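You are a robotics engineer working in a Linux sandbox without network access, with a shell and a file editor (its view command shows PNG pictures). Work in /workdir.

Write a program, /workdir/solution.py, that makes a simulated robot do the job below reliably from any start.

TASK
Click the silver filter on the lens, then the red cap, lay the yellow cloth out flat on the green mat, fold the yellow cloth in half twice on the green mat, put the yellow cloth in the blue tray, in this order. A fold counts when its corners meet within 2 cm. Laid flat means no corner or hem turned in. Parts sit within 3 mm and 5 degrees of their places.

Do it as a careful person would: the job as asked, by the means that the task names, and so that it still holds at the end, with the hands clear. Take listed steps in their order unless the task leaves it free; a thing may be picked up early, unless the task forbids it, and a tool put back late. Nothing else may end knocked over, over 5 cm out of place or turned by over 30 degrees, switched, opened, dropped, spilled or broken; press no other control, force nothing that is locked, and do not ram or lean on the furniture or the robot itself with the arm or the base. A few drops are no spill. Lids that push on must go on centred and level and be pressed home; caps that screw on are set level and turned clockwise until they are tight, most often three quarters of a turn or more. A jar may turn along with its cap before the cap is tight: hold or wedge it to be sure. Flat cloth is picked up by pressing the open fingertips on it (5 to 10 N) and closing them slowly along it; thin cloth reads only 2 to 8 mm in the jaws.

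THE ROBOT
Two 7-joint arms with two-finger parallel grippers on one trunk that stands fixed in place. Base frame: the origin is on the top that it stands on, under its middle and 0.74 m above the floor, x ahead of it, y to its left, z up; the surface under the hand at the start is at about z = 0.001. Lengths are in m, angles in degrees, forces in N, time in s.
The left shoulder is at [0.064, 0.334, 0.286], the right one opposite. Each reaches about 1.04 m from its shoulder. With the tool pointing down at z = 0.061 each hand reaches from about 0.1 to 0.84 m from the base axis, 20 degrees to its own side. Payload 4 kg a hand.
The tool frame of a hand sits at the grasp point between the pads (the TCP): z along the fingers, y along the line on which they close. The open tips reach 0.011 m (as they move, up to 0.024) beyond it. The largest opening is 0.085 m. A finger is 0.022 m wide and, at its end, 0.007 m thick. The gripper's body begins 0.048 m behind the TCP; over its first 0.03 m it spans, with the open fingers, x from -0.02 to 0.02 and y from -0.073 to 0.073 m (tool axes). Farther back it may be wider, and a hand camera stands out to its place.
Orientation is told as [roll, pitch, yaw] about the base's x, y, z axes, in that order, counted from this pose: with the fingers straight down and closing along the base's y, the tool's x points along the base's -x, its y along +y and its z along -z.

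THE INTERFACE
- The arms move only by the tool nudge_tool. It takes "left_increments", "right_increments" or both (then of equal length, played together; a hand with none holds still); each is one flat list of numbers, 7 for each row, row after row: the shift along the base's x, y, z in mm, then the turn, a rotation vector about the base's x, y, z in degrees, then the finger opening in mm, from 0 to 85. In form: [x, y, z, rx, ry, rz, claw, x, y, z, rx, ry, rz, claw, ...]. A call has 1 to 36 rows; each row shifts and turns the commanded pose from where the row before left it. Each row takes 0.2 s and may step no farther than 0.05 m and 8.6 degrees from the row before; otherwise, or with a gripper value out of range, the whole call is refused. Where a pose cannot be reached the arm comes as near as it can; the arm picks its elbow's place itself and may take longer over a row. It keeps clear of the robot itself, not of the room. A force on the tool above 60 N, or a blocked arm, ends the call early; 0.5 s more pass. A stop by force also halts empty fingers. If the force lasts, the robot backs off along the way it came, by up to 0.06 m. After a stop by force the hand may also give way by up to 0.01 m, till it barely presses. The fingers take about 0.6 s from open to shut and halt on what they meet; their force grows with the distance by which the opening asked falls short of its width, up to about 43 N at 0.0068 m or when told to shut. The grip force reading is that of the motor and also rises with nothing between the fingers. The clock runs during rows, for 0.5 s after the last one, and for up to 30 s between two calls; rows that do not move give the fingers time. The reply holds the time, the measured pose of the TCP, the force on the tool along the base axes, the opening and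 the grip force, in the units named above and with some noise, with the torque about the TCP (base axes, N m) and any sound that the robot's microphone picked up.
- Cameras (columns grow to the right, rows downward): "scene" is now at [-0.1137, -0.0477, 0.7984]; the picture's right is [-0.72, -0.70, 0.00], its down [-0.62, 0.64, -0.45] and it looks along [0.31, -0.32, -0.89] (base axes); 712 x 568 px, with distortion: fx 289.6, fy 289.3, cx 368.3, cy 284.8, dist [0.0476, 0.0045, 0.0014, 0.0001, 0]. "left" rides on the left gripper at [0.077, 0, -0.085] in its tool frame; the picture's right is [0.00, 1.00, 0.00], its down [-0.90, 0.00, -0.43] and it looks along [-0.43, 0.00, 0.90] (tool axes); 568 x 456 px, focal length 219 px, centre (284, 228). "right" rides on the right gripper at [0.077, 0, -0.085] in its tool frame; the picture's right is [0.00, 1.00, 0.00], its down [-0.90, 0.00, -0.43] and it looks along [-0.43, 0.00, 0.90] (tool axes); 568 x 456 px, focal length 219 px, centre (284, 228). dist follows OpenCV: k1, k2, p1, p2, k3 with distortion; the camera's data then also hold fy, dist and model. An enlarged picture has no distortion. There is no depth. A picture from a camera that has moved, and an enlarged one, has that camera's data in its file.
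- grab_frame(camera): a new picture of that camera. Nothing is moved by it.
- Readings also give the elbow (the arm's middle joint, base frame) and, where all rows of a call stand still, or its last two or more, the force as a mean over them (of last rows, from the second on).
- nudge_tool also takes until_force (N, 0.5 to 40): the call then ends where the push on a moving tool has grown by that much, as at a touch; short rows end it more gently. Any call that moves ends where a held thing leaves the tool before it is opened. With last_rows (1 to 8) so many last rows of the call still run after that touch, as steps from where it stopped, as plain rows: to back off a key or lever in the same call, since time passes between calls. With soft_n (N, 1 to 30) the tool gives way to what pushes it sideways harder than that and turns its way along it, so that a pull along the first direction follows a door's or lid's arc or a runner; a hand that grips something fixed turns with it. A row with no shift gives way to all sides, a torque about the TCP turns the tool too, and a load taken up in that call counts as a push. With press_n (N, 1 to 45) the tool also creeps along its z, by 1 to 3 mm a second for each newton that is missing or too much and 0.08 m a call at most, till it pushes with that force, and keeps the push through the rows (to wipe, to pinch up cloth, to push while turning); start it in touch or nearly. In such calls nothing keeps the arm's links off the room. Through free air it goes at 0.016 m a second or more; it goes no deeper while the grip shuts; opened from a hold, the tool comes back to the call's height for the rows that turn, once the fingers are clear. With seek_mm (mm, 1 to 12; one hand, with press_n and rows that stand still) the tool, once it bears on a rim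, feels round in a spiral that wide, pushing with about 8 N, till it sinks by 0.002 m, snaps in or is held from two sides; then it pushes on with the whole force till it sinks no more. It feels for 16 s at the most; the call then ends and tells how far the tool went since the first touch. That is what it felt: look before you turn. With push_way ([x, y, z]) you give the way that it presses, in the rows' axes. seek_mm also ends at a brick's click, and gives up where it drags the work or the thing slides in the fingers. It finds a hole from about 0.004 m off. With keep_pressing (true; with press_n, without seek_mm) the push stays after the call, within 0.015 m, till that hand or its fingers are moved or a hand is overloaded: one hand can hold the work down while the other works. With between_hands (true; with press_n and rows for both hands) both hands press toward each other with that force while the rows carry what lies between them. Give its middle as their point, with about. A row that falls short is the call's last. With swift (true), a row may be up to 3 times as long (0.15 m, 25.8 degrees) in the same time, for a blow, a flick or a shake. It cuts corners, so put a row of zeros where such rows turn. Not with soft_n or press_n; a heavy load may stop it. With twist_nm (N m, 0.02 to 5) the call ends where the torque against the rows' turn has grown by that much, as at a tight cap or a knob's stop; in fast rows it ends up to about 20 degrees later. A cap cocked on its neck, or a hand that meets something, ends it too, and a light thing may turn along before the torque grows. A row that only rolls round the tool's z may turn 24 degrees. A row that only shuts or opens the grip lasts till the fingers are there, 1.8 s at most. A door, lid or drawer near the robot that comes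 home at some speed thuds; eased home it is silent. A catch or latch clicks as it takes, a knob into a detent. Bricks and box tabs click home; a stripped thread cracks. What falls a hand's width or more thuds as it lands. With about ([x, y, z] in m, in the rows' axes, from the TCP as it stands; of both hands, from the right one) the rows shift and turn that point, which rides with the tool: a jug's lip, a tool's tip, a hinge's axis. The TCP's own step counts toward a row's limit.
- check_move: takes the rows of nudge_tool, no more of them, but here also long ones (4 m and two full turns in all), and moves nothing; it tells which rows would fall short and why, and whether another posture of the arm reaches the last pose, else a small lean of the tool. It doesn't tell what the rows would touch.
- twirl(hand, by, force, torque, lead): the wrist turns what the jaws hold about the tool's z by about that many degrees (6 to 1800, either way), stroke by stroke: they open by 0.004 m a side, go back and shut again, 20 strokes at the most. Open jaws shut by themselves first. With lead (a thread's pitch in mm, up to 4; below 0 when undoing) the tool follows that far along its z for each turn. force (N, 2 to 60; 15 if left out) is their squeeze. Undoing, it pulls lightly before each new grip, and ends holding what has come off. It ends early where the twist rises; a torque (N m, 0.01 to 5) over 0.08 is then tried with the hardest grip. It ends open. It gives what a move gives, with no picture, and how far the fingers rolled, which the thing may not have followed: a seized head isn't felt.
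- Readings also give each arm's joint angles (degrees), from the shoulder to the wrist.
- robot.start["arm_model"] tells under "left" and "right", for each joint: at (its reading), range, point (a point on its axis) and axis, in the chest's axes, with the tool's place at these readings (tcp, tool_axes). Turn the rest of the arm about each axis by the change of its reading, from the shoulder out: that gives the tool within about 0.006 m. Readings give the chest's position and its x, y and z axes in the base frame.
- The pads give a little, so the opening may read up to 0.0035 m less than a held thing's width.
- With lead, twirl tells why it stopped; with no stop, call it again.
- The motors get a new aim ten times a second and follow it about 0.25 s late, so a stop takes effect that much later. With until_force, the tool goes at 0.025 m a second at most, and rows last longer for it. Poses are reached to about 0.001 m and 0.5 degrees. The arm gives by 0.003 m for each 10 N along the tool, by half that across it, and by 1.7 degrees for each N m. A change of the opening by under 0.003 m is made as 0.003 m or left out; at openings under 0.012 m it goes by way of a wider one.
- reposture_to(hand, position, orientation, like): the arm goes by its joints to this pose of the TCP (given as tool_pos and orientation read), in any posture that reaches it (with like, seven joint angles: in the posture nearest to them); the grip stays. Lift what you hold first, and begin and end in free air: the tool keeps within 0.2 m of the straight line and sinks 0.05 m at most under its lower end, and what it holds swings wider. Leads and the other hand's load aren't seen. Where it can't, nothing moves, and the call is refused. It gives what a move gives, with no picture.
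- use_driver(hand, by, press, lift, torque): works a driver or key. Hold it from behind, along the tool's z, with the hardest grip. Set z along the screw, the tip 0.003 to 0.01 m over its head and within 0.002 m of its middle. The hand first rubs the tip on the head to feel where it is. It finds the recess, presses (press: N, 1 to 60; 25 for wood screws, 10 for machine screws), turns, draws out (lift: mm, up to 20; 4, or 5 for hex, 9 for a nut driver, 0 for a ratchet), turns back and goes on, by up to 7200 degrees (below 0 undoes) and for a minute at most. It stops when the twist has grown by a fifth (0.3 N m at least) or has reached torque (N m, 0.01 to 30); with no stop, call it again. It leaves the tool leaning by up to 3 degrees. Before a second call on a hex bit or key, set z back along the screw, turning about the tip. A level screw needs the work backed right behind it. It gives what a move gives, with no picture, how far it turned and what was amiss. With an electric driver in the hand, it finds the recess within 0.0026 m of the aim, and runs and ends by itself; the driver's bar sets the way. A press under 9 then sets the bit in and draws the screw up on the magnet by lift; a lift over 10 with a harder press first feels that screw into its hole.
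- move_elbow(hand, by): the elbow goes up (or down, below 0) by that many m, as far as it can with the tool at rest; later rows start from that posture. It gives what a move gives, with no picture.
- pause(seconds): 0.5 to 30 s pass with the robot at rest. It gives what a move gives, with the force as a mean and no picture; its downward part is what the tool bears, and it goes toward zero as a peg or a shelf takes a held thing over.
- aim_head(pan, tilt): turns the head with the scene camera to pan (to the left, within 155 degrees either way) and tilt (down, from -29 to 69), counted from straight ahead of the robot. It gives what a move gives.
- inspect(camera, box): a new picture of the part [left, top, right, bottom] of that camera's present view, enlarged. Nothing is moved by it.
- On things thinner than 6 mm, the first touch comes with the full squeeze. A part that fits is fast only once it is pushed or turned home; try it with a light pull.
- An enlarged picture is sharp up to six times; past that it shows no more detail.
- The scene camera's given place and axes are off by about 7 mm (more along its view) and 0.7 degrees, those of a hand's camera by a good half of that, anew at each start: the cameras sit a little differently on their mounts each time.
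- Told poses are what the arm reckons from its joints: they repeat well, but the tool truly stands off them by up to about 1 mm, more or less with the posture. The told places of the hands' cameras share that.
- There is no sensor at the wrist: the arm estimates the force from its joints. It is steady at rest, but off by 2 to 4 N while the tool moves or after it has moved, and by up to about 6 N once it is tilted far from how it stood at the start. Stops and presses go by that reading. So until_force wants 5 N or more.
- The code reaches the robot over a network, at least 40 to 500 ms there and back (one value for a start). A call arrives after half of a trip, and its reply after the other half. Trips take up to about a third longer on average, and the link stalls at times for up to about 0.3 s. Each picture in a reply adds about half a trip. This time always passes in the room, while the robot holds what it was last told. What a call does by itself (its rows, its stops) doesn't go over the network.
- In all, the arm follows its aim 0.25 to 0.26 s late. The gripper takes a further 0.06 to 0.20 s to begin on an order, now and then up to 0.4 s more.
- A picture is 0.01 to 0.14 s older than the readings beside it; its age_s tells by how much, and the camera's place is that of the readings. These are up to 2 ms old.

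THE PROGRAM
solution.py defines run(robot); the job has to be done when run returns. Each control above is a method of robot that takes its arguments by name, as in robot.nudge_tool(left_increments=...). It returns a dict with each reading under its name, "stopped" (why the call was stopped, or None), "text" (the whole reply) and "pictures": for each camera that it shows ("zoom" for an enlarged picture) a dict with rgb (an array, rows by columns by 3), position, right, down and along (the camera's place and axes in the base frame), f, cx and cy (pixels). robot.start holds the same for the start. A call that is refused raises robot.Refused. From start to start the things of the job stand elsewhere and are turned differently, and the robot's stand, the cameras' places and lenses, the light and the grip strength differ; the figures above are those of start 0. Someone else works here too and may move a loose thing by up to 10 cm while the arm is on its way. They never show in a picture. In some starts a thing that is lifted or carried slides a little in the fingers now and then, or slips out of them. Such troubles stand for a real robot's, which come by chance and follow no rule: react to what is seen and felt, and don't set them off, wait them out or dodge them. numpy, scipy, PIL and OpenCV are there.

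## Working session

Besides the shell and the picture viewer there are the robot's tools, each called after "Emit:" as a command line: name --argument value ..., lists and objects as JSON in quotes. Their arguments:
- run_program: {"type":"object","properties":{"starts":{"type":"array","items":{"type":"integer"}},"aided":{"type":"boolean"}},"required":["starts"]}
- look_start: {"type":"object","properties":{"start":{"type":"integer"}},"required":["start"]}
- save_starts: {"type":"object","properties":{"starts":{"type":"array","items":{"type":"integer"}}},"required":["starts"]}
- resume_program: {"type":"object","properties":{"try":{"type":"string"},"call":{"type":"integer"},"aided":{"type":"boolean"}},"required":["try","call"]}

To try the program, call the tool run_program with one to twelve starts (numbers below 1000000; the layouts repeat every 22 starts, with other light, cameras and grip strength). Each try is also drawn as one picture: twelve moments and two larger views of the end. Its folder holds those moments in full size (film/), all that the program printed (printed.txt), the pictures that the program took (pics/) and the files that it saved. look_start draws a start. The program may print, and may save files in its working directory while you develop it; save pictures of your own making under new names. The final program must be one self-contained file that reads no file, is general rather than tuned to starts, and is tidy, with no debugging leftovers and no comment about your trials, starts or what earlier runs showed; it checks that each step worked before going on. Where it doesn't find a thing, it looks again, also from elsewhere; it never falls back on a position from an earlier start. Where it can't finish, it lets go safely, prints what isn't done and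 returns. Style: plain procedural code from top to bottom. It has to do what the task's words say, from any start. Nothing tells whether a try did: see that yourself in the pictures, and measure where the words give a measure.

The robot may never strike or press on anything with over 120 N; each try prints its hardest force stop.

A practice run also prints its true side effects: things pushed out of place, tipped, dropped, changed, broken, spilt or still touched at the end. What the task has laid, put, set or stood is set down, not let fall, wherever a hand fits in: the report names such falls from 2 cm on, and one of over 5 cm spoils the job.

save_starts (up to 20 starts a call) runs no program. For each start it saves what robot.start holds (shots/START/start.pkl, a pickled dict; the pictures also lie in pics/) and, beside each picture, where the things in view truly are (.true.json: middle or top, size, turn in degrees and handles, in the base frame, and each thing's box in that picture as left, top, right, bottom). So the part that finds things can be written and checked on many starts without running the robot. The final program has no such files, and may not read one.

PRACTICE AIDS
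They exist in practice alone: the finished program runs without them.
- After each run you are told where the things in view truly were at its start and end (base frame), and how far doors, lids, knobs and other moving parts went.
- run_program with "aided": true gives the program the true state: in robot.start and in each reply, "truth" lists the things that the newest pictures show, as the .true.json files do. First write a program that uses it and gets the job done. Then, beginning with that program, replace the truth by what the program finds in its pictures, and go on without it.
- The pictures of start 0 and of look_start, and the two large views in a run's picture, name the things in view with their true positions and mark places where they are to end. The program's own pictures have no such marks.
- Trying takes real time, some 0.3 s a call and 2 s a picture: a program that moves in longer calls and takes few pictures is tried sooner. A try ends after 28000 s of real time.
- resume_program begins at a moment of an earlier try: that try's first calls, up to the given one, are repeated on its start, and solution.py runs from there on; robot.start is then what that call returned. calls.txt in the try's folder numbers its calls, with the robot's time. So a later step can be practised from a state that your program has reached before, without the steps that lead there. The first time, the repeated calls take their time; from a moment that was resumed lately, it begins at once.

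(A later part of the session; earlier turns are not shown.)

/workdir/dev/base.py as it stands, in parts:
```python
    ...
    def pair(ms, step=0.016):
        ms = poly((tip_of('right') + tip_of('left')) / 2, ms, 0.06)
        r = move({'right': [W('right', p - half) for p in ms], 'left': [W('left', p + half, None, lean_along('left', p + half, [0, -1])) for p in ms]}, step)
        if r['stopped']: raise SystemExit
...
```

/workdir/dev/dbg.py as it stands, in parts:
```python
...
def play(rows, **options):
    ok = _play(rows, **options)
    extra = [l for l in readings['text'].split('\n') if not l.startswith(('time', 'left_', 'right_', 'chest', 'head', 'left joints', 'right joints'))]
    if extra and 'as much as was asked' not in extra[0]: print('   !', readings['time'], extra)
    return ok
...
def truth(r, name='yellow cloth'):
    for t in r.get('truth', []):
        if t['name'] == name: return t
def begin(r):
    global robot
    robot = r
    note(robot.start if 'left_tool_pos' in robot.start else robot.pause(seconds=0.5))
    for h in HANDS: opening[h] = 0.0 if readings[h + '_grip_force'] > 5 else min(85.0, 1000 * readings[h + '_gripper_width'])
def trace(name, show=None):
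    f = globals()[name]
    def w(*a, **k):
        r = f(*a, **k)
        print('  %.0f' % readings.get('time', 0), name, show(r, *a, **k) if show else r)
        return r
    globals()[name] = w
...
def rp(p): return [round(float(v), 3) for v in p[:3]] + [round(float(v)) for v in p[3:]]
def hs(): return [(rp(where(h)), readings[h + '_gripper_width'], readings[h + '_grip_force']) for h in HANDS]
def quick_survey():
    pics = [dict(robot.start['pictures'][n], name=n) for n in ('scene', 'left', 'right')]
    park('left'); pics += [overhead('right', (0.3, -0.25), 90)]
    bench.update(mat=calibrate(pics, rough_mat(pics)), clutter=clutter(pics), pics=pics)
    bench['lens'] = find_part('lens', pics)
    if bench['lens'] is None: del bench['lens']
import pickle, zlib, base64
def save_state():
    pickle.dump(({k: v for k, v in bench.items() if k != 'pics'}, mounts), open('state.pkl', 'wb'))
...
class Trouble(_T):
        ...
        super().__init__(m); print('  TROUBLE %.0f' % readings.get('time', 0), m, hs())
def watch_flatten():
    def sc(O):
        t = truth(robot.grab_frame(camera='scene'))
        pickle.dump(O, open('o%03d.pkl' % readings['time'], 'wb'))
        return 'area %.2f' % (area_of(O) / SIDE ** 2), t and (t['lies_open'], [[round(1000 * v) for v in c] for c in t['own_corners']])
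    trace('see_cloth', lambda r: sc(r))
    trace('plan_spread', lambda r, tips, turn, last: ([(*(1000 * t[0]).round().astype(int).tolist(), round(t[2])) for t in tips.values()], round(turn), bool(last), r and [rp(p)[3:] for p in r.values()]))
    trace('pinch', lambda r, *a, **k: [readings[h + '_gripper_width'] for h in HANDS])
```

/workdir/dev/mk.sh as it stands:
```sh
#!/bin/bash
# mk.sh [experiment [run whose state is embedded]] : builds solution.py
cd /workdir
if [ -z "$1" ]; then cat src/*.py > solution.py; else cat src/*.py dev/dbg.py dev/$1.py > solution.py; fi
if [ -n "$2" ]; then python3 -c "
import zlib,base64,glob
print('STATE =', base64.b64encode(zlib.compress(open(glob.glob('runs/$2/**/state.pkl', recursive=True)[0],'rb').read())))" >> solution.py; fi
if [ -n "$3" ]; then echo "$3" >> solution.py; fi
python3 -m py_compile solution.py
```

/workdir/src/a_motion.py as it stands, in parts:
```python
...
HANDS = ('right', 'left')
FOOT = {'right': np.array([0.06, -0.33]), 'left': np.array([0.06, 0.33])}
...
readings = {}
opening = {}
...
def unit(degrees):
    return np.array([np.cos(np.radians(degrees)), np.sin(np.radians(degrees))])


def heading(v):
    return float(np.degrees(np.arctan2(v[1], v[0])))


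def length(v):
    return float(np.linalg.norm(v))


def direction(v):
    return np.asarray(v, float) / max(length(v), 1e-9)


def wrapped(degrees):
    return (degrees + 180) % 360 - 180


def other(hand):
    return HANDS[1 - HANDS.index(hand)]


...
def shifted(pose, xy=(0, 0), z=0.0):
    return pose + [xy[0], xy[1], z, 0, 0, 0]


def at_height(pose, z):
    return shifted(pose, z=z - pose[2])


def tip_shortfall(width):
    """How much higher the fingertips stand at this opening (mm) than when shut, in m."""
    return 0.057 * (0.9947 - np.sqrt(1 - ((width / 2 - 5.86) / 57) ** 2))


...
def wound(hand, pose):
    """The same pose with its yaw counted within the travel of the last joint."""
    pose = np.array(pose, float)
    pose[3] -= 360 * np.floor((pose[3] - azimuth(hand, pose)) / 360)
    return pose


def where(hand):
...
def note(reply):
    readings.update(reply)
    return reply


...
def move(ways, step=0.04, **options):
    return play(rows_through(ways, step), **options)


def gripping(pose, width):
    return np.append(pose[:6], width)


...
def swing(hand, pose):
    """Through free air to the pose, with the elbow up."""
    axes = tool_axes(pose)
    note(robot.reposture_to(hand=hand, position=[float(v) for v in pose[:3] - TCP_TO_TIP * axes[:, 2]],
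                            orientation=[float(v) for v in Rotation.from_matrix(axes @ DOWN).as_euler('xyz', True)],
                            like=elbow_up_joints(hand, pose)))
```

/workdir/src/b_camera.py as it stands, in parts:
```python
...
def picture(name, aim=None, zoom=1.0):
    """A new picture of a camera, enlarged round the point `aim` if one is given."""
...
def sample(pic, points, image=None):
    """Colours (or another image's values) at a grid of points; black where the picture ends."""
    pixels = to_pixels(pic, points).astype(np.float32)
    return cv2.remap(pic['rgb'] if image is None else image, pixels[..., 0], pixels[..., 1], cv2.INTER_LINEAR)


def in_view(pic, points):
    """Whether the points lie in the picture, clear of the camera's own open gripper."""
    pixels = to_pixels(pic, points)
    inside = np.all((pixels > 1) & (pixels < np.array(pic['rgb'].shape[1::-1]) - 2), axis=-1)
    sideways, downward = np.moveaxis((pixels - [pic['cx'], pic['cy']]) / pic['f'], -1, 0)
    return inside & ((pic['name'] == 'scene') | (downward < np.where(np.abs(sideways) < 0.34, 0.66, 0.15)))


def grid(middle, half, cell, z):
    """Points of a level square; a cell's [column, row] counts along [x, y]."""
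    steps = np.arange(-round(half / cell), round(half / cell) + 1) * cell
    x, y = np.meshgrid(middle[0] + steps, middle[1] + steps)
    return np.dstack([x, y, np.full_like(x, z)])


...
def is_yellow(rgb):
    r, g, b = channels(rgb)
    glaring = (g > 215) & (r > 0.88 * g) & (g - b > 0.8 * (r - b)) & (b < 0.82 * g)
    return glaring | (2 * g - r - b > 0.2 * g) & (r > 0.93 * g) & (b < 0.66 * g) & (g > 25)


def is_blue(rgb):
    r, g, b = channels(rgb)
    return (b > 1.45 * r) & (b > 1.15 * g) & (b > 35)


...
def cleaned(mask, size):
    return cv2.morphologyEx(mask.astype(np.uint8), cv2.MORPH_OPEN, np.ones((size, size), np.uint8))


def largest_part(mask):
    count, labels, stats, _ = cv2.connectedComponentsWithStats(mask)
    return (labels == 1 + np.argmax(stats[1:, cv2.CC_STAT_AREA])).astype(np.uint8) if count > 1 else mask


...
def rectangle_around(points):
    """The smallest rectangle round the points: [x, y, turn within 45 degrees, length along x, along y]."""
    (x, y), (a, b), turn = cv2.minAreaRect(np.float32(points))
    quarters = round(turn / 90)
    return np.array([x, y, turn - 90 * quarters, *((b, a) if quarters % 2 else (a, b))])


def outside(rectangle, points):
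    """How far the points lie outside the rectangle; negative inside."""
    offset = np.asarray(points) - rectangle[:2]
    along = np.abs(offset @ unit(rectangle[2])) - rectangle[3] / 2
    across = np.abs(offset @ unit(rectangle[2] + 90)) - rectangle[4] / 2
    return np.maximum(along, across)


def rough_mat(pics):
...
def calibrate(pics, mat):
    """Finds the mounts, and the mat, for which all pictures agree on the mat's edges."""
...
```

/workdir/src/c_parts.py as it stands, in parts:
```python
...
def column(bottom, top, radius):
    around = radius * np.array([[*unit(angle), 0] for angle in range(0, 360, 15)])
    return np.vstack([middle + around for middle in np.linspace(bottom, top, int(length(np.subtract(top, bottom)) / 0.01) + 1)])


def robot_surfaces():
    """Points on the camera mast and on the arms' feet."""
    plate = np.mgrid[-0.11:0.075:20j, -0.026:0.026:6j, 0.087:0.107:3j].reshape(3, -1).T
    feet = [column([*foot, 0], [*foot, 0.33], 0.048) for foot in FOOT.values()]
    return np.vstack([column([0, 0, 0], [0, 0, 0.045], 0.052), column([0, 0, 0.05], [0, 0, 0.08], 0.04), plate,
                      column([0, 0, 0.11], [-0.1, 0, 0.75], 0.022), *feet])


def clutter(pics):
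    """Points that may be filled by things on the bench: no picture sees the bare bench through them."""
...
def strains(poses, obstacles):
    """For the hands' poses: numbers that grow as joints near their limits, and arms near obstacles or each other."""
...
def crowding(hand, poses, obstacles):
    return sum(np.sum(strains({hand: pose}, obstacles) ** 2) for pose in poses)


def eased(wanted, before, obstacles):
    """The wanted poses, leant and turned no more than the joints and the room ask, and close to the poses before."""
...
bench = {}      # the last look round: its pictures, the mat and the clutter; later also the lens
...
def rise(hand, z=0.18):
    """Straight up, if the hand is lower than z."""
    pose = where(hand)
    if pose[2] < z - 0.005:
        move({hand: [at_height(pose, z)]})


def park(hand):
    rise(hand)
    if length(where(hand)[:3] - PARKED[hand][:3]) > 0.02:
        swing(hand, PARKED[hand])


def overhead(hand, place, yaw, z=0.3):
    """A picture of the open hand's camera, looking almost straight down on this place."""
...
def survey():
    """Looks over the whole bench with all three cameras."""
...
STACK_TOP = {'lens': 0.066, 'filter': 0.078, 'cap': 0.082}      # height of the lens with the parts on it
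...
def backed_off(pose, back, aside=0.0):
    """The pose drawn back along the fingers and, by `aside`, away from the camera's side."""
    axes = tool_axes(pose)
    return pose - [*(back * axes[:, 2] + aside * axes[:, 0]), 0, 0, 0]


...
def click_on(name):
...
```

View /workdir/my/m.png

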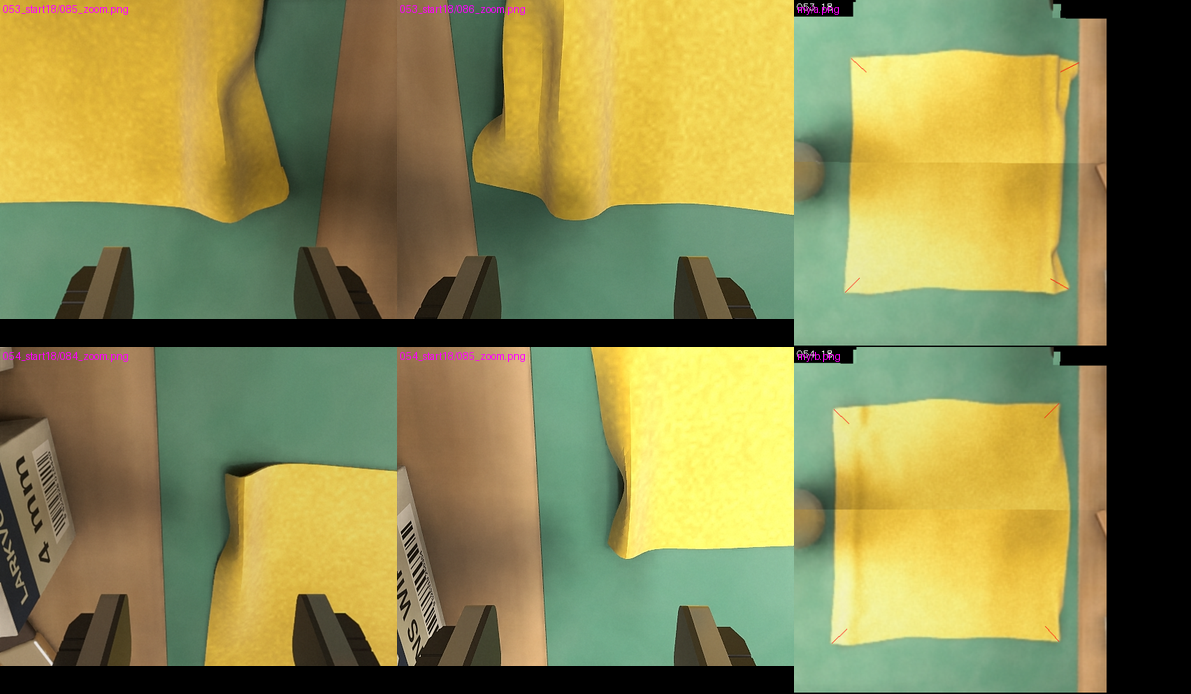

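```bash
cd /workdir && cat > src/d_cloth_vision.py <<'E'


# ---------------------------------------------------------------- seeing the cloth and the tray

SIDE = 0.35
CELL = 0.001
TRAY_RIM_Z = 0.028


def top_view(pics, middle, half, z):
    """A map of the level z, each cell from the picture that looks down on it most steeply."""
    points = grid(middle, half, CELL, z)
    slants = [np.where(in_view(pic, points), np.linalg.norm(points[..., :2] - pic['position'][:2], axis=2), np.inf)
              for pic in pics]
    views = np.array([sample(pic, points) for pic in pics])
    view = np.take_along_axis(views, np.argmin(slants, axis=0)[None, ..., None], axis=0)[0]
    return points, view * np.isfinite(np.min(slants, axis=0))[..., None]


def cloth_outline(pics, middle, z=0.004):
    """Points along the edge of the cloth, a millimetre apart and anticlockwise, or None."""
    points, view = top_view(pics, middle, 0.55, z)
    mask = cv2.morphologyEx(cleaned(is_yellow(view), 3), cv2.MORPH_CLOSE, np.ones((5, 5), np.uint8))
    contours = cv2.findContours(mask, cv2.RETR_EXTERNAL, cv2.CHAIN_APPROX_NONE)[0]
    contour = max(contours, key=cv2.contourArea, default=None)
    if contour is None or cv2.contourArea(contour) * CELL ** 2 < 0.004:
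        return None
    edge = points[contour[::-1, 0, 1], contour[::-1, 0, 0], :2]
    run = np.concatenate([[0], np.cumsum(np.linalg.norm(np.diff(edge, axis=0), axis=1))])
    return np.column_stack([np.interp(np.arange(0, run[-1], 0.001), run, values) for values in edge.T])


def area_of(outline):
    """As a share of the whole cloth."""
    return cv2.contourArea(np.float32(outline)) / SIDE ** 2


def bends(outline, reach):
    """At each point of the outline: the heading into the cloth and the angle, between points `reach` mm to each side."""
    ahead, behind = (np.degrees(np.arctan2(*(np.roll(outline, shift, axis=0) - outline).T[::-1])) for shift in (-reach, reach))
    angles = (behind - ahead) % 360
    return ahead + angles / 2, angles


def tips_of(outline):
    """The outline's pointed places, each with the way into the cloth, its angle and whether it is a clean corner."""
    (ways, angles), (wide_ways, wide_angles) = bends(outline, 30), bends(outline, 75)
    sharpest = np.min([np.roll(angles, shift) for shift in range(-20, 21)], axis=0)
    clean = (np.abs(angles - 92) < 22) & (np.abs(wide_angles - 92) < 20) & (np.abs(wrapped(ways - wide_ways)) < 12)
    return [(outline[i], unit(wide_ways[i] if clean[i] else ways[i]), angles[i], clean[i])
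            for i in np.nonzero((angles == sharpest) & (angles < 140))[0]]


def corner_of(outline, outward):
    return outline[np.argmax(outline @ outward)]


def quadrangle(outline):
    """The four corners of a cloth that lies square: near right, far right, far left, near left."""
    turn = rectangle_around(outline)[2]
    return np.array([corner_of(outline, unit(turn + angle)) for angle in (225, 315, 45, 135)])


def look_down(x, y):
    """A picture of the bench from this y to 0.35 m right of it."""
    hand = 'left' if y > 0 else 'right'
    park(other(hand))
    return overhead(hand, (x, y), 90)


def see_cloth():
    lane = bench['lane']
    pics = [look_down(0.3, lane + y) for y in (0.17, -0.06)]
    outline = cloth_outline(pics, (0.3, lane))
    if outline is None or outline[:, 1].max() > lane + 0.22:
        pics.append(look_down(0.3, lane + 0.38))
    if outline is None or outline[:, 1].min() < lane - 0.3:
        pics.append(look_down(0.3, lane - 0.28))
    outline = cloth_outline(pics, (0.3, lane)) if len(pics) > 2 else outline
    if outline is None:
        raise Trouble('the cloth is not in view')
    return outline


def see_corner(hand, near, outward, within):
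    """The cloth's corner that points this way, as the hand's camera sees it from where it is."""
    outline = cloth_outline([picture(hand, [*near, 0], 1.5)], near)
    if outline is not None:
        gaps = np.linalg.norm(outline - near, axis=1)
        if gaps.min() < within:
            corner = corner_of(outline[gaps < within + 0.02], outward)
            if length(corner - near) < within:
                return corner
    raise Trouble('the cloth is not where it should be')


def lies_flat(outline, least=0.975):
    corners = quadrangle(outline)
    sides = np.linalg.norm(corners - np.roll(corners, 1, axis=0), axis=1)
    diagonals = np.linalg.norm(corners[:2] - corners[2:], axis=1)
    return (area_of(outline) > least and sides.min() > SIDE - 0.018 and diagonals.min() > 0.47
            and outside(bench['mat'], outline).max() < 0)


def lies_folded(outline, times):
    """Whether the outline is that of the cloth in two or four even layers."""
    corners = quadrangle(outline)
    sides = np.linalg.norm(corners - np.roll(corners, -1, axis=0), axis=1)
    wanted = np.tile([SIDE / 2, SIDE / times], 2)
    return np.abs(sides - wanted).max() < 0.018 and abs(area_of(outline) * 2 ** times - 1.02) < 0.1


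def tray_in(pics, near, within):
    """The rectangle of the tray's rim, or None."""
    points = grid(near, within, 0.002, TRAY_RIM_Z)
    blue = largest_part(cleaned(np.any([is_blue(sample(pic, points)) for pic in pics], axis=0), 3))
    tray = rectangle_around(points[blue > 0][:, :2]) if blue.sum() > 1500 else None
    return tray if tray is not None and 0.2 < tray[3:].min() and tray[3:].max() < 0.32 else None


def find_tray():
    """Where the tray stands, roughly; it is sought beside the mat too."""
    mat = bench['mat']
    tray = tray_in(bench['pics'], mat[:2], 0.75)
    for side in (-1, 1):
        if tray is None:
            tray = tray_in([look_down(0.28, mat[1] + side * 0.4 + 0.12)], mat[:2], 0.75)
    if tray is None:
        raise Trouble('the blue tray is not in view')
    return tray


def see_tray():
    """The tray, from right above it, and that picture."""
    for _ in range(3):
        near = bench['tray'][:2]
        pic = look_down(max(near[0], 0.24), near[1] + 0.12)
        tray = tray_in([pic], near, 0.3)
        bench['tray'] = find_tray() if tray is None else tray
        if tray is not None and length(tray[:2] - near) < 0.04:
            return tray, pic
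    raise Trouble('the blue tray is not in view')
E
cat > src/e_cloth.py <<'E'


# ---------------------------------------------------------------- holding the cloth

JAWS_AT_HEM, BITE = 36, 0.031      # the opening for taking a hem, and how far inside it the inner finger stands


def surroundings():
    """What the hands must not meet while they work on the mat and over the tray."""
    points = bench['clutter']
    points = points[(outside(bench['mat'], points[:, :2]) > 0.02) & (outside(bench['tray'], points[:, :2]) > 0.02)]
    stack = column([*bench['lens'], 0], [*bench['lens'], STACK_TOP['cap']], 0.025)
    return cKDTree(np.vstack([robot_surfaces(), points, stack]))


def plan_pinches(spots, slack=0, later=(), tilt=0.0):
    """A cost and poses for pinching at each hand's spot, which is a place and the way into the cloth.

    The jaws close along that way, give or take `slack` degrees. `later` lists goals, as for `guide`, whose yaws
    count from these poses."""
    obstacles = surroundings()
    options = {}
    for hand, (place, inward) in spots.items():
        found = []
        for off in np.arange(-slack, slack + 1, 10):
            for yaw in (heading(inward) + off + 90, heading(inward) + off - 90):
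                poses = [wound(hand, [*place, 0.002, yaw, *(lean * unit(yaw) + tilt * inward)]) for lean in range(-36, 37, 3)]
                costs = [crowding(hand, [pose, at_height(pose, 0.1)], obstacles) + (length(pose[4:]) / 20) ** 2 for pose in poses]
                pose = poses[np.argmin(costs)]
                cost = min(costs) + (off / 30) ** 2
                for goal in later:
                    wanted = {hand: np.array([*goal[hand][:3], pose[3] + goal[hand][3], 0, 0])}
                    there = eased(wanted, wanted, obstacles)[hand]
                    cost += crowding(hand, [there], obstacles) + (length(there - wanted[hand]) / 30) ** 2
                found.append((cost, pose))
        options[hand] = sorted(found, key=lambda option: option[0])[:6]
    choices = [dict(zip(spots, choice)) for choice in product(*options.values())]
    plans = [{hand: pose for hand, (_, pose) in choice.items()} for choice in choices]
    costs = [sum(cost for cost, _ in choice.values()) + np.sum(strains(plan, obstacles) ** 2) for choice, plan in zip(choices, plans)]
    return min(costs), plans[np.argmin(costs)]


def hem_spot(corner, across, along, side=0.015):
    """The spot for taking a hem by its corner; the two ways lead into the cloth, across the hem and along it."""
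    return corner + (BITE - JAWS_AT_HEM / 2000) * across + side * along, across


def jaw_rows(widths, inward):
    """Rows that take the jaws through these openings with the fingertips level and the inner finger still."""
    rows = [[0, 0, 0, 0, 0, 0, widths[0]]] * 4
    for before, after in zip(widths, widths[1:]):
        rows.append([*(inward * (before - after) / 2), 1000 * (tip_shortfall(before) - tip_shortfall(after)), 0, 0, 0, after])
    return rows + [[0, 0, 0, 0, 0, 0, widths[-1]]]


def jaw_steps(width):
    return [*np.linspace(width, 12, int(np.ceil((width - 12) / 7)) + 1), 0]


def holds_cloth(hand, least=0.001):
    return opening[hand] == 0 and readings[hand + '_gripper_width'] > least


def apart(poses):
    """The poses, drawn away from each other if the hands would be close."""
    if len(poses) < 2:
        return poses
    between = (poses['left'] - poses['right'])[:2]
    extra = max(0.3 - length(between), 0) / 2 * direction(between)
    return {'right': shifted(poses['right'], -extra), 'left': shifted(poses['left'], extra)}


def hover(poses, corners, exact=True):
    """Brings the hands over their poses, where each looks again at its corner: a place and the way that it points."""
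    for hand in HANDS:
        if hand not in poses or hand == 'left' and len(poses) == 2:
            park(hand)
    for hand, pose in apart({hand: backed_off(pose, 0.17) for hand, pose in poses.items()}).items():
        rise(hand)
        swing(hand, pose)
    move({hand: [gripping(backed_off(pose, 0.12), 85)] for hand, pose in poses.items()})
    shifts = {hand: see_corner(hand, *corners[hand], 0.015 if exact else 0.03) - corners[hand][0] for hand in poses}
    return {hand: shifted(pose, shifts[hand] * exact) for hand, pose in poses.items()}


def pinch(poses, inwards, width, force=9):
    """Presses the open fingertips on the cloth and closes them along it; a hand that misses tries again, harder."""
    hands = list(poses)
    for attempt in range(3):
        low = {hand: gripping(shifted(poses[hand], z=0.003 - tip_shortfall(width)), width) for hand in hands}
        move({hand: [pose + [0, 0, z, 0, 0, 0, 0] for z in (0.03, 0.012, 0.006, 0)] for hand, pose in low.items()})
        play({hand: jaw_rows(jaw_steps(width), inwards[hand]) for hand in hands},
             press_n=force + 2 * attempt, push_way=[0, 0, -1])
        hands = [hand for hand in hands if not holds_cloth(hand, 0.0018)]
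        if not hands:
            return
        let_go({hand: inwards[hand] for hand in hands}, width, 0.02, press_n=4, push_way=[0, 0, -1])
    raise Trouble('the fingers did not catch the cloth')


def let_go(inwards, width=46, lift=0.08, **options):
    play({hand: jaw_rows(jaw_steps(width)[::-1], inward) for hand, inward in inwards.items()}, **options)
    move({hand: [shifted(where(hand), z=lift)] for hand in inwards})


def guide(goals, step=0.016, **options):
    """Takes the hands through the goals: for each hand its fingertips' place, its yaw and, if given, its opening."""
    obstacles = surroundings()
    poses = {hand: where(hand) for hand in goals[0]}
    last, ways = dict(poses), {hand: [] for hand in poses}
    for goal in goals:
        ends = {hand: np.array([*goal[hand][:4], 0, 0], float) for hand in goal}
        count = int(max(length((ends[hand] - last[hand])[:3]) for hand in goal) / 0.06) + 1
        for part in np.arange(1, count + 1) / count:
            wanted = {hand: (last[hand] + part * (ends[hand] - last[hand])) * [1, 1, 1, 1, 0, 0] for hand in goal}
            poses = eased(wanted, poses, obstacles)
            for hand in ways:
                ways[hand].append(np.append(poses[hand], goal[hand][4:]))
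        last = ends
    return move(ways, step, **options)


def carry(goals, step=0.016, **options):
    if not (guide(goals, step, **options) or options) or not all(holds_cloth(hand) for hand in goals[0]):
        raise Trouble('the cloth has slipped from the fingers')


def abreast(middle, z, half, yaws, *width):
    """A goal for both hands, the left one `half` from the middle and the right one opposite."""
    return {hand: [*(middle + sign * half), z, yaws[hand], *width] for hand, sign in zip(HANDS, (-1, 1))}


def held_line():
    """The middle between the hands, the way from there to the left one, and their yaws."""
    right, left = (where(hand) for hand in HANDS)
    return (right[:2] + left[:2]) / 2, (left[:2] - right[:2]) / 2, {'right': right[3], 'left': left[3]}


def clear_hands():
    for hand in HANDS:
        rise(hand, 0.12)
    move({hand: [at_height(pose, max(pose[2], 0.18))] for hand, pose in apart({hand: where(hand) for hand in HANDS}).items()})


def put_cloth_down():
    """After a mishap: the hands set down what they still hold, a single one drawing it out along the mat."""
    holding = [hand for hand in HANDS if holds_cloth(hand)]
    if len(holding) == 1 and where(holding[0])[2] > 0.09:
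        hand = holding[0]
        move({other(hand): [gripping(apart({hand: where(hand) for hand in HANDS})[other(hand)], JAWS_AT_HEM)]})
        park(other(hand))
        side = 1 if hand == 'left' else -1
        track = [(-0.1, max(where(hand)[2], 0.3)), (0.05, 0.15), (0.2, 0.02)]
        guide([{hand: [0.32, bench['lane'] + side * y, z, where(hand)[3]]} for y, z in track])
    if holding:
        move({hand: [at_height(where(hand), 0.015)] for hand in holding}, 0.02, until_force=10)
    move({hand: [gripping(where(hand), max(opening[hand], JAWS_AT_HEM))] for hand in HANDS})
    clear_hands()


# ---------------------------------------------------------------- laying the cloth flat

def choose_workplace():
    """Where the cloth is to lie: its far hem, and its middle along y, straight ahead of what stands on the mat."""
    mat = bench['mat']
    lane = min((0.0, FOOT['right'][1], FOOT['left'][1]), key=lambda y: abs(y - mat[1]))
    room = (mat[4] - SIDE) / 2 - 0.03
    away = np.sign(mat[1] - bench['lens'][1])
    lane = away * max(away * lane, away * bench['lens'][1] + SIDE / 2 + 0.08)
    bench.update(lane=np.clip(lane, mat[1] - room, mat[1] + room), far=mat[0] + mat[3] / 2 - 0.02)


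def tip_pairs(outline):
    """Pairs of tips for the right and the left hand, those first that look most like the ends of one hem.

    With each comes the turn that sets it across, and whether it is the clean far hem of a cloth that lies well open."""
    pairs = []
    for right, left in permutations(tips_of(outline), 2):
        across = left[0] - right[0]
        turn = wrapped(90 - heading(across))
        if length(across) > 0.16 and abs(turn) < 100:
            far = area_of(outline) > 0.55 and abs(turn) < 45 and unit(-turn) @ (right[0] - outline.mean(axis=0)) > 0.06
            clean = far and 0.315 < length(across) < 0.365 and all(
                tip[3] and abs(wrapped(heading(tip[1]) + turn - way)) < 22 for tip, way in ((right, 135), (left, 225)))
            cost = (((length(across) - 0.34) / 0.035) ** 2 + (turn / 70) ** 2 - 6 * far - 3 * clean
                    + sum((max(tip[2] - 90, 0) / 15) ** 2 for tip in (right, left)))
            pairs.append((cost, {'right': right, 'left': left}, turn, clean))
    return [pair[1:] for pair in sorted(pairs, key=lambda pair: pair[0])]


def lay_along(track, turns, taut):
    """Stretches the held cloth, to this width at most, and takes it through the track's x and z."""
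    middle, half, yaws = held_line()
    carry([abreast(middle, 0.08, half, yaws)])
    if length(half) < taut / 2:
        carry([abreast(middle, 0.08, direction(half) * taut / 2, yaws)], 0.003, until_force=7)
    half = np.array([0, length(held_line()[1]) - 0.002])
    yaws = {hand: yaws[hand] + turns[hand] for hand in HANDS}
    carry([abreast(np.array([x, bench['lane']]), z, half, yaws) for x, z in track])


def track_goals(track, turns, width):
    return [abreast(np.array([x, bench['lane']]), z, np.array([0, width / 2]), turns) for x, z in (track[1], track[-1])]


def draw_open(tips, turn):
    """Lifts the cloth by two tips till it hangs free and lays it toward the robot; tells whether they were in reach.

    The way down is shallow at first, so that the mat combs the two free corners out to the far side."""
    far, turns = bench['far'], dict.fromkeys(HANDS, turn)
    track = [(0.3, 0.2), (far + 0.015, 0.37), (far + 0.015, 0.33), (far - 0.21, 0.2), (max(far - 0.315, 0.125), 0.015)]
    spots = {}
    for hand, (tip, inward, *_) in tips.items():
        for depth in (0.045, 0.07, 0.095):
            spots[hand] = tip + depth * inward, inward
            if plan_pinches({hand: spots[hand]}, 40)[0] < 4:
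                break
    cost, poses = plan_pinches(spots, 40, track_goals(track, turns, 0.27))
    if cost < 20:
        still = dict.fromkeys(HANDS, np.zeros(2))
        pinch(hover(poses, {hand: (tip[0], -tip[1]) for hand, tip in tips.items()}, exact=False), still, 48)
        lay_along(track, turns, 0.288)
        let_go(still, 48, press_n=4, push_way=[0, 0, -1])
    return cost < 20


def lay_out(tips):
    """Lifts the cloth by its far hem and lays it flat, away from the robot; tells whether the hem was in reach."""
    near, far = max(bench['far'] - 0.347, 0.085), bench['far'] - 0.024
    track = [(0.3, 0.3), (near, 0.36), (near, 0.335), (far - 0.02, 0.04), (far, 0.012), (far, 0.005)]
    spots = {hand: hem_spot(tips[hand][0], unit(heading(tips[hand][1]) + bend), unit(heading(tips[hand][1]) - bend))
             for hand, bend in zip(HANDS, (45, -45))}
    turns = {hand: wrapped(180 - heading(inward)) for hand, (_, inward) in spots.items()}
    cost, poses = plan_pinches(spots, 0, track_goals(track, turns, 0.318))
    if cost < 20:
        pinch(hover(poses, {hand: (tip[0], -tip[1]) for hand, tip in tips.items()}),
              {hand: inward for hand, (_, inward) in spots.items()}, JAWS_AT_HEM)
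        lay_along(track, turns, 0.319)
        let_go(dict.fromkeys(HANDS, unit(180)))
    return cost < 20


def open_further(outline):
    for tips, turn, clean in tip_pairs(outline)[:6]:
        if clean and lay_out(tips) or draw_open(tips, turn):
            return
    raise Trouble("the cloth's corners are out of reach")


# ---------------------------------------------------------------- folding

def fold(outline, times):
    """The first fold goes toward the robot, the second toward the tray."""
    corners = quadrangle(outline)
    order = (1, 2, 0, 3) if times == 1 else (3, 2, 0, 1) if bench['tray'][1] < bench['lane'] else (1, 0, 2, 3)
    held, ends = (dict(zip(HANDS, corners[list(pair)])) for pair in (order[:2], order[2:]))
    way = direction(sum(ends.values()) - sum(held.values()))
    along = {hand: direction(held[other(hand)] - held[hand]) for hand in HANDS}
    spots = {hand: hem_spot(held[hand], way, along[hand], 0.013) for hand in HANDS}
    landing = {hand: [*(spots[hand][0] + 0.16 * way), 0.012, 0] for hand in HANDS}
    cost, poses = plan_pinches(spots, 0, [landing], tilt=3 * (times - 1))
    if cost > 40:
        raise Trouble("the cloth's corners are out of reach")
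    pinch(hover(poses, {hand: (held[hand], -way - along[hand]) for hand in HANDS}),
          dict.fromkeys(HANDS, way), JAWS_AT_HEM, 8 + times)

    def targets(expected, within):
        return {hand: see_corner(hand, expected[hand], way - along[hand], within) for hand in HANDS}

    # Lifted straight up, the cloth draws its other end along, into easy reach.
    middle, half, yaws = held_line()
    carry([abreast(middle - 0.025 * way, 0.23 + 0.005 * times, half, yaws)], 0.02)
    ends = targets({hand: held[hand] + 0.18 * way for hand in HANDS}, 0.06)
    carry([abreast(sum(ends.values()) / 2 - 0.175 * way, 0.13, half, yaws)], 0.02)
    ends = targets(ends, 0.04)
    middle, half = sum(ends.values()) / 2, direction(ends['left'] - ends['right']) * length(half)
    landing, low = middle - 0.042 * way, 0.006 + 0.005 * times
    carry([abreast(landing - 0.1 * way, 0.112, half, yaws), abreast(landing, low, half, yaws)])

    # The rear finger sweeps the standing hem flat.
    sweep = [(0.004, low, 12), (0.012, low, 24), (0.054, 0.007 + 0.002 * times, 24), (0.054, 0.05, 24)]
    guide([abreast(landing + ahead * way, z, half, yaws, width) for ahead, z, width in sweep], 0.009)
    clear_hands()


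# ---------------------------------------------------------------- into the tray

def drag_track(start, pointing, tray, hand):
    """Goals that draw the folded cloth by a corner along a diagonal of the tray; the hand turns as the cloth does."""
    toward = np.sign(tray[1] - start[1])
    sideways = -1 if tray[0] + 0.18 < bench['far'] else 1
    diagonal = unit(heading([sideways, toward]) + tray[2])
    end = tray[:2] + 0.108 * diagonal
    entry = end - (0.32 if sideways < 0 else 0.22) * diagonal
    corners = [start, (start + entry) / 2 * [0, 1] + [max(start[0], entry[0]), 0], entry, end]
    goals, turn, tail = [], 0.0, start - 0.155 * pointing
    for place in np.vstack([np.linspace(a, b, int(length(b - a) / 0.04) + 2)[1:] for a, b in zip(corners, corners[1:])]):
        turn += wrapped(heading(place - tail) - heading(pointing))
        pointing = direction(place - tail)
        tail = place - 0.155 * pointing
        goals.append({hand: [*place, min(0.055, 0.02 + length(place - start) / 5, 0.012 + length(place - end) * 0.6), turn]})
    return goals


def lies_in_tray():
    tray, pic = see_tray()
    outline = cloth_outline([pic], tray[:2], 0.012)
    return outline is not None and outside(tray, outline).max() < 0


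def into_tray(outline):
    """Takes the four corners together and draws the cloth over the rim, so that its layers stay on each other."""
    tray = see_tray()[0]
    hand = 'right' if tray[1] < bench['lane'] else 'left'
    corners = quadrangle(outline)
    corner, beside, behind = corners[[0, 1, 3]] if hand == 'right' else corners[[3, 2, 0]]
    across, along = direction(behind - corner), direction(beside - corner)
    spot = corner + 0.014 * across + 0.02 * along
    goals = drag_track(spot + 0.022 * across, -direction(across + along), tray, hand)
    cost, poses = plan_pinches({hand: (spot, across)}, 0, goals[2::4] + goals[-1:], tilt=5)
    if cost > 40:
        raise Trouble('the cloth or the tray is out of reach')
    pinch(hover(poses, {hand: (corner, -across - along)}), {hand: across}, 44, 12)
    yaw = where(hand)[3]
    carry([{hand: [*goal[hand][:3], yaw + goal[hand][3]]} for goal in goals], 0.02)
    let_go({hand: unit(heading(across) + where(hand)[3] - yaw)}, 44)
E
cat > src/f_main.py <<'E'


# ---------------------------------------------------------------- the job

def fit_part(name):
    for tries_left in reversed(range(5)):
        try:
            return click_on(name)
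        except (Trouble, robot.Refused):
            if not tries_left:
                raise
            for hand in HANDS:
                rise(hand)
            survey()


def put_cloth_away(left_to_do):
    """Looks at the cloth and does what comes next, till it lies folded in the tray."""
    bench['tray'] = find_tray()
    choose_workplace()
    folds = 0       # how many folds the cloth should have by now
    for round_ in range(18):
        try:
            outline = see_cloth()
            if folds == 2 and lies_folded(outline, 2):
                left_to_do[:] = STEPS[4:]
                into_tray(outline)
                if lies_in_tray():
                    return
            elif folds and lies_folded(outline, 1):
                folds = 2
                fold(outline, 2)
            elif lies_flat(outline, 0.975 - 0.004 * round_):
                left_to_do[:], folds = STEPS[3:], 1
                fold(outline, 1)
            else:
                left_to_do[:], folds = STEPS[2:], 0
                open_further(outline)
        except (Trouble, robot.Refused):
            put_cloth_down()
    raise Trouble('too many tries with the cloth')


STEPS = ['click the filter on the lens', 'click the cap on', 'lay the cloth flat', 'fold the cloth twice',
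         'put the cloth in the tray']


def run(the_robot):
    global robot
    robot = the_robot
    note(robot.start)
    opening.update(dict.fromkeys(HANDS, 85))
    left_to_do = list(STEPS)
    try:
        survey()
        for name in ('filter', 'cap'):
            fit_part(name)
            left_to_do.pop(0)
        put_cloth_away(left_to_do)
    except (Trouble, robot.Refused) as trouble:
        print(f'Stopped, as {trouble}. Not done: {"; ".join(left_to_do)}.')
    for hand in HANDS:
        rise(hand)
E
python3 - <<'E'
s=open('dev/dbg.py').read()
a=s.index('def quick_survey'); b=s.index('import pickle')
s=s[:a]+'''def quick_survey():
    pics = [dict(robot.start['pictures'][n], name=n) for n in ('scene', 'left', 'right')]
    park('left'); pics += [overhead('right', (0.3, -0.25), 90)]
    bench.update(mat=calibrate(pics, rough_mat(pics)), clutter=clutter(pics), pics=pics)
    bench['lens'] = np.array(truth(robot.start, 'zoom lens')['centre'][:2])
'''+s[b:]
a=s.index('def watch_flatten')
s=s[:a]+'''def mm(a): return (1000 * np.array(a)).round().astype(int).tolist()
def watch_cloth(limit=99):
    n = [0]
    def sc(O):
        t = truth(robot.grab_frame(camera='scene')); save_state()
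        Q = quadrangle(O); n[0] += 1
        out = 'a%.3f' % area_of(O), mm(np.linalg.norm(Q - np.roll(Q, -1, 0), axis=1)), t and (t['lies_open'], mm(t['own_corners']))
        if n[0] > limit: print('  see_cloth', out); raise KeyError
        return str(out).replace(' ', '')
    trace('see_cloth', lambda r: sc(r))
    for name in ('draw_open', 'lay_out'):
        def wrap(f, name=name):
            def w(tips, *a):
                print('  ', name, str([(*mm(t[0]), round(t[2])) for t in tips.values()]).replace(' ', ''), end='')
                return f(tips, *a)
            return w
        globals()[name] = wrap(globals()[name])
    _p = pinch
    def p(poses, *a):
        _p(poses, *a); print('   pinch', str([(rp(poses[h])[3:], round(1e4 * readings[h + '_gripper_width'])) for h in poses]).replace(' ', ''))
    globals()['pinch'] = p
    _l = let_go
    def l(inw, width=46, lift=0.08, **o):
        if lift == 0.02: print('   miss', [(h, readings[h + '_gripper_width']) for h in inw])
        _l(inw, width, lift, **o)
    globals()['let_go'] = l
    _d = put_cloth_down
    def d():
        import sys
        if not isinstance(sys.exc_info()[1], _T):
            import traceback; print('  REFUSED', sys.exc_info()[1], [f.name for f in traceback.extract_tb(sys.exc_info()[2])])
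        _d()
    globals()['put_cloth_down'] = d
'''
open('dev/dbg.py','w').write(s)
E
cat > dev/q3.py <<'E'
def run(r):
    begin(r); watch_cloth(LIMIT)
    quick_survey()
    try: put_cloth_away([]); print('DONE')
    except (KeyError, _T): print('NOT DONE')
E
dev/mk.sh q3 "" "LIMIT=6"
```

```text
(no output)
```

Emit:
run_program --starts '[15,18,21]' --aided true

```text
start 15: the program ran to its end; ended at 225 s after 86 calls; force stops 0; side effects: none; picture: runs/055_start15/film.png
truly, at the start (base frame, m): zoom lens middle [0.247, -0.045, 0.034], turned 142.0 degrees; silver filter middle [0.051, 0.086, 0.011], turned 100.0 degrees; red cap middle [0.146, 0.046, 0.007], turned -160.0 degrees; yellow cloth middle [0.268, -0.36, 0.012], its own corners [[0.114, -0.404, 0.015], [0.227, -0.571, 0.003], [0.367, -0.287, 0.003], [0.376, -0.183, 0.011]], 43% lying open; green mat top [0.228, -0.33, 0.002], turned 90.0 degrees; lens tray top [0.156, -0.736, 0.004], turned -89.0 degrees; white stock carton middle [0.558, -0.5, 0.038], turned -84.0 degrees; white stock carton middle [0.57, -0.578, 0.038], turned -93.0 degrees; white stock carton middle [0.563, -0.14, 0.03], turned -86.0 degrees; white stock carton middle [0.558, -0.656, 0.038], turned -88.0 degrees; dust blower middle [0.568, -0.27, 0.063], turned 90.0 degrees; dusting brush middle [0.548, -0.381, 0.004], turned -65.0 degrees; white stock carton middle [0.57, -0.734, 0.038], turned -99.0 degrees
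truly, at the end (base frame, m): zoom lens middle [0.247, -0.045, 0.034], turned 142.0 degrees; silver filter middle [0.051, 0.086, 0.011], turned 100.0 degrees; red cap middle [0.146, 0.046, 0.007], turned -160.0 degrees; yellow cloth middle [0.268, -0.36, 0.012], its own corners [[0.114, -0.404, 0.015], [0.227, -0.571, 0.003], [0.367, -0.287, 0.003], [0.376, -0.183, 0.011]], 43% lying open; green mat top [0.228, -0.33, 0.002], turned 90.0 degrees; lens tray top [0.156, -0.736, 0.004], turned -89.0 degrees; wiring chart middle [0.517, 0.415, 0.133], turned -90.0 degrees; white stock carton middle [0.558, -0.5, 0.038], turned -84.0 degrees; blue patch plug middle [0.138, 0.195, 0.008], turned -25.0 degrees; dusting brush middle [0.548, -0.381, 0.004], turned -65.0 degrees; dust blower middle [0.568, -0.27, 0.063], turned 90.0 degrees; green patch plug middle [0.103, 0.22, 0.008], turned -25.0 degrees; white stock carton middle [0.57, -0.578, 0.038], turned -93.0 degrees; yellow patch plug middle [0.068, 0.175, 0.008], turned -25.0 degrees
  13 see_cloth ('a0.433',[201,345,137,312],(0.43,[[114,-404,15],[227,-571,3],[367,-287,3],[376,-183,11]]))
   draw_open [(111,-405,96),(377,-185,83)]  TROUBLE 28 the cloth is not where it should be [([0.164, -0.46, 0.109, 98, -3, 27], 0.0853, 0.1), ([0.337, -0.205, 0.123, 117, 0, 0], 0.0853, 0.1)]
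  48 see_cloth ('a0.433',[201,344,136,313],(0.43,[[114,-404,15],[227,-571,3],[367,-287,3],[376,-183,11]]))
   draw_open [(111,-404,96),(376,-185,82)]  TROUBLE 64 the cloth is not where it should be [([0.163, -0.46, 0.109, 97, -4, 27], 0.0853, 0.1), ([0.336, -0.205, 0.122, 117, 0, 0], 0.0853, 0.2)]
  84 see_cloth ('a0.433',[202,342,138,313],(0.43,[[114,-404,15],[227,-571,3],[367,-287,3],[376,-183,11]]))
   draw_open [(111,-403,96),(376,-186,83)]  TROUBLE 99 the cloth is not where it should be [([0.162, -0.46, 0.109, 97, -3, 27], 0.0853, 0.1), ([0.335, -0.204, 0.122, 114, 0, 0], 0.0853, 0.0)]
  119 see_cloth ('a0.433',[202,345,136,312],(0.43,[[114,-404,15],[227,-571,3],[367,-287,3],[376,-183,11]]))
   draw_open [(111,-401,95),(377,-189,84)]  TROUBLE 133 the cloth is not where it should be [([0.152, -0.464, 0.106, 86, 2, 30], 0.0853, 0.1), ([0.335, -0.204, 0.123, 110, 0, 0], 0.0853, 0.1)]
  153 see_cloth ('a0.433',[201,345,136,313],(0.43,[[114,-404,15],[227,-571,3],[367,-287,3],[376,-183,11]]))
   draw_open [(111,-404,94),(377,-186,84)]  TROUBLE 168 the cloth is not where it should be [([0.163, -0.459, 0.109, 97, -3, 27], 0.0853, 0.1), ([0.336, -0.205, 0.123, 115, 0, 0], 0.0853, 0.1)]
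  188 see_cloth ('a0.433',[201,343,137,313],(0.43,[[114,-404,15],[227,-571,3],[367,-287,3],[376,-183,11]]))
   draw_open [(111,-403,95),(376,-184,84)]  TROUBLE 203 the cloth is not where it should be [([0.163, -0.459, 0.109, 98, -4, 27], 0.0853, 0.0), ([0.337, -0.206, 0.123, 119, 0, 0], 0.0853, 0.0)]
  see_cloth ('a0.433', [199, 345, 138, 313], (0.43, [[114, -404, 15], [227, -571, 3], [367, -287, 3], [376, -183, 11]]))
NOT DONE

start 18: the program ran to its end; ended at 498 s after 160 calls; force stops 0; side effects: none; picture: runs/055_start18/film.png
truly, at the start (base frame, m): zoom lens middle [0.27, 0.001, 0.033], turned -32.0 degrees; silver filter middle [0.131, 0.046, 0.011], turned -63.0 degrees; red cap middle [0.123, -0.033, 0.007], turned 92.0 degrees; yellow cloth middle [0.273, -0.311, 0.012], its own corners [[0.165, -0.428, 0.015], [0.347, -0.512, 0.003], [0.32, -0.197, 0.003], [0.274, -0.104, 0.01]], 43% lying open; green mat top [0.228, -0.33, 0.002], turned 90.0 degrees; lens tray top [0.137, -0.74, 0.004], turned -87.0 degrees; white stock carton middle [0.558, -0.5, 0.038], turned -84.0 degrees; white stock carton middle [0.57, -0.578, 0.038], turned -93.0 degrees; white stock carton middle [0.563, -0.14, 0.03], turned -86.0 degrees; white stock carton middle [0.558, -0.656, 0.038], turned -88.0 degrees; dusting brush middle [0.548, -0.381, 0.004], turned -65.0 degrees; dust blower middle [0.568, -0.27, 0.063], turned 90.0 degrees; white stock carton middle [0.57, -0.734, 0.038], turned -99.0 degrees
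truly, at the end (base frame, m): zoom lens middle [0.27, 0.001, 0.033], turned -32.0 degrees; silver filter middle [0.131, 0.046, 0.011], turned -63.0 degrees; red cap middle [0.123, -0.033, 0.007], turned 92.0 degrees; yellow cloth middle [0.377, -0.255, 0.008], its own corners [[0.272, -0.342, 0.007], [0.281, -0.337, 0.015], [0.291, -0.336, 0.019], [0.446, -0.205, 0.034]], 26% lying open; green mat top [0.228, -0.33, 0.002], turned 90.0 degrees; lens tray top [0.137, -0.74, 0.004], turned -87.0 degrees; wiring chart middle [0.517, 0.415, 0.133], turned -90.0 degrees; white stock carton middle [0.558, -0.5, 0.038], turned -84.0 degrees; blue patch plug middle [0.138, 0.195, 0.008], turned -25.0 degrees; dusting brush middle [0.548, -0.381, 0.004], turned -65.0 degrees; dust blower middle [0.568, -0.27, 0.063], turned 90.0 degrees; green patch plug middle [0.103, 0.22, 0.008], turned -25.0 degrees; white stock carton middle [0.57, -0.578, 0.038], turned -93.0 degrees; yellow patch plug middle [0.068, 0.175, 0.008], turned -25.0 degrees
  25 see_cloth ('a0.437',[202,343,140,312],(0.43,[[165,-428,15],[347,-512,3],[320,-197,3],[274,-104,10]]))
   draw_open [(161,-427,95),(276,-106,84)]   miss [('right', 0.0)]
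   pinch [([120,-9,16],27),([143,0,0],41)]
   ! 76.0 ['stopped in row 1 (right hand): the held thing left the tool; the commanded pose is now the measured one']
  TROUBLE 76 the cloth has slipped from the fingers [([0.206, -0.419, 0.088, 121, -8, 4], 0.0, 19.5), ([0.256, -0.136, 0.088, 144, 0, 0], 0.0027, 23.6)]
  118 see_cloth ('a0.426',[200,353,117,299],(0.41,[[159,-398,5],[332,-502,3],[319,-196,3],[270,-107,10]]))
   draw_open [(159,-396,103),(226,-109,93)]   pinch [([121,-11,18],19),([219,0,0],65)]
  208 see_cloth ('a0.808',[300,354,269,320],(0.78,[[111,-487,6],[407,-526,3],[419,-172,4],[173,-167,13]]))
   lay_out [(407,-526,105),(417,-170,98)]   pinch [([87,0,0],35),([91,0,0],24)]
  264 see_cloth ('a1.013',[347,356,327,350],(0.99,[[114,-507,6],[459,-505,3],[463,-157,6],[134,-158,3]]))
   lay_out [(459,-511,90),(462,-157,97)]   pinch [([86,0,0],27),([93,0,0],41)]
  323 see_cloth ('a1.008',[344,354,336,351],(0.98,[[115,-508,6],[457,-504,3],[459,-157,4],[123,-158,3]]))
   pinch [([270,0,0],24),([270,0,0],51)]
  411 see_cloth ('a0.531',[178,364,185,344],(0.51,[[268,-504,6],[283,-496,18],[291,-152,13],[274,-159,3]]))
   pinch [([358,0,-3],41),([178,3,-3],89)]
   ! 463.4 ['left hand out of reach, approached as far as the arm can: row 1 (row 1: joint 4 at its end (1 is at the shoulder); short by 0.006 m and 0.0 degrees)']
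   ! 465.4 ['left hand out of reach, approached as far as the arm can: row 2 (row 2: joint 4 at its end (1 is at the shoulder); short by 0.023 m and 0.0 degrees)']
  see_cloth ('a0.268', [179, 166, 175, 189], (0.26, [[272, -342, 7], [281, -337, 15], [291, -336, 19], [446, -205, 34]]))
NOT DONE

start 21: the program ran to its end; ended at 459 s after 153 calls; force stops 0; side effects: none; picture: runs/055_start21/film.png
truly, at the start (base frame, m): zoom lens middle [0.221, -0.414, 0.033], turned -91.0 degrees; silver filter middle [0.351, -0.466, 0.011], turned 24.0 degrees; red cap middle [0.262, -0.517, 0.007], turned 67.0 degrees; yellow cloth middle [0.142, -0.064, 0.012], its own corners [[0.24, 0.064, 0.015], [0.051, 0.131, 0.003], [0.105, -0.181, 0.003], [0.16, -0.269, 0.011]], 43% lying open; green mat top [0.172, -0.07, 0.002], turned -90.0 degrees; lens tray top [0.306, 0.344, 0.004], turned 88.0 degrees; red patch plug middle [0.402, -0.585, 0.008], turned 155.0 degrees; white patch plug middle [0.367, -0.63, 0.008], turned 155.0 degrees; yellow patch plug middle [0.332, -0.575, 0.008], turned 155.0 degrees; green patch plug middle [0.297, -0.62, 0.008], turned 155.0 degrees; blue patch plug middle [0.262, -0.595, 0.008], turned 155.0 degrees
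truly, at the end (base frame, m): zoom lens middle [0.221, -0.414, 0.033], turned -91.0 degrees; silver filter middle [0.351, -0.466, 0.011], turned 24.0 degrees; red cap middle [0.262, -0.517, 0.007], turned 67.0 degrees; yellow cloth middle [0.275, -0.003, 0.005], its own corners [[0.1, 0.182, 0.003], [0.416, 0.172, 0.003], [0.404, -0.178, 0.003], [0.097, -0.172, 0.004]], 90% lying open; green mat top [0.172, -0.07, 0.002], turned -90.0 degrees; lens tray top [0.306, 0.344, 0.004], turned 88.0 degrees; blue tray middle [0.306, 0.344, 0.014], turned 88.0 degrees
  31 see_cloth ('a0.451',[140,312,198,350],(0.43,[[240,64,15],[51,131,3],[105,-181,3],[160,-269,11]]))
   draw_open [(155,-270,87),(236,64,103)]   miss [('left', 0.0)]
   pinch [([186,-21,-2],25),([128,0,0],25)]
  128 see_cloth ('a0.860',[281,348,303,331],(0.83,[[128,157,31],[415,123,3],[369,-225,3],[97,-176,3]]))
   lay_out [(371,-222,99),(414,121,104)]   pinch [([263,0,0],27),([82,0,0],32)]
  194 see_cloth ('a0.953',[340,352,322,353],(0.92,[[90,187,3],[405,170,3],[406,-177,3],[77,-167,3]]))
   lay_out [(416,-177,94),(407,175,89)]   pinch [([270,0,0],27),([92,0,0],25)]
  260 see_cloth ('a0.947',[344,343,329,354],(0.91,[[102,201,3],[417,167,5],[407,-178,3],[73,-154,3]]))
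   lay_out [(415,-177,98),(423,167,92)]   pinch [([272,0,0],85),([82,0,0],40)]
  327 see_cloth ('a0.930',[323,347,313,355],(0.9,[[110,194,3],[413,169,3],[409,-176,3],[90,-162,3]]))
   lay_out [(409,-177,91),(418,172,99)]   pinch [([269,0,0],40),([89,0,0],45)]
  392 see_cloth ('a0.935',[323,351,321,355],(0.9,[[98,182,3],[411,169,3],[405,-179,3],[92,-173,3]]))
   lay_out [(416,-179,90),(417,173,94)]   pinch [([272,0,0],40),([89,0,0],40)]
  see_cloth ('a0.947', [323, 349, 330, 354], (0.9, [[100, 182, 3], [416, 172, 3], [404, -178, 3], [97, -172, 4]]))
NOT DONE
```

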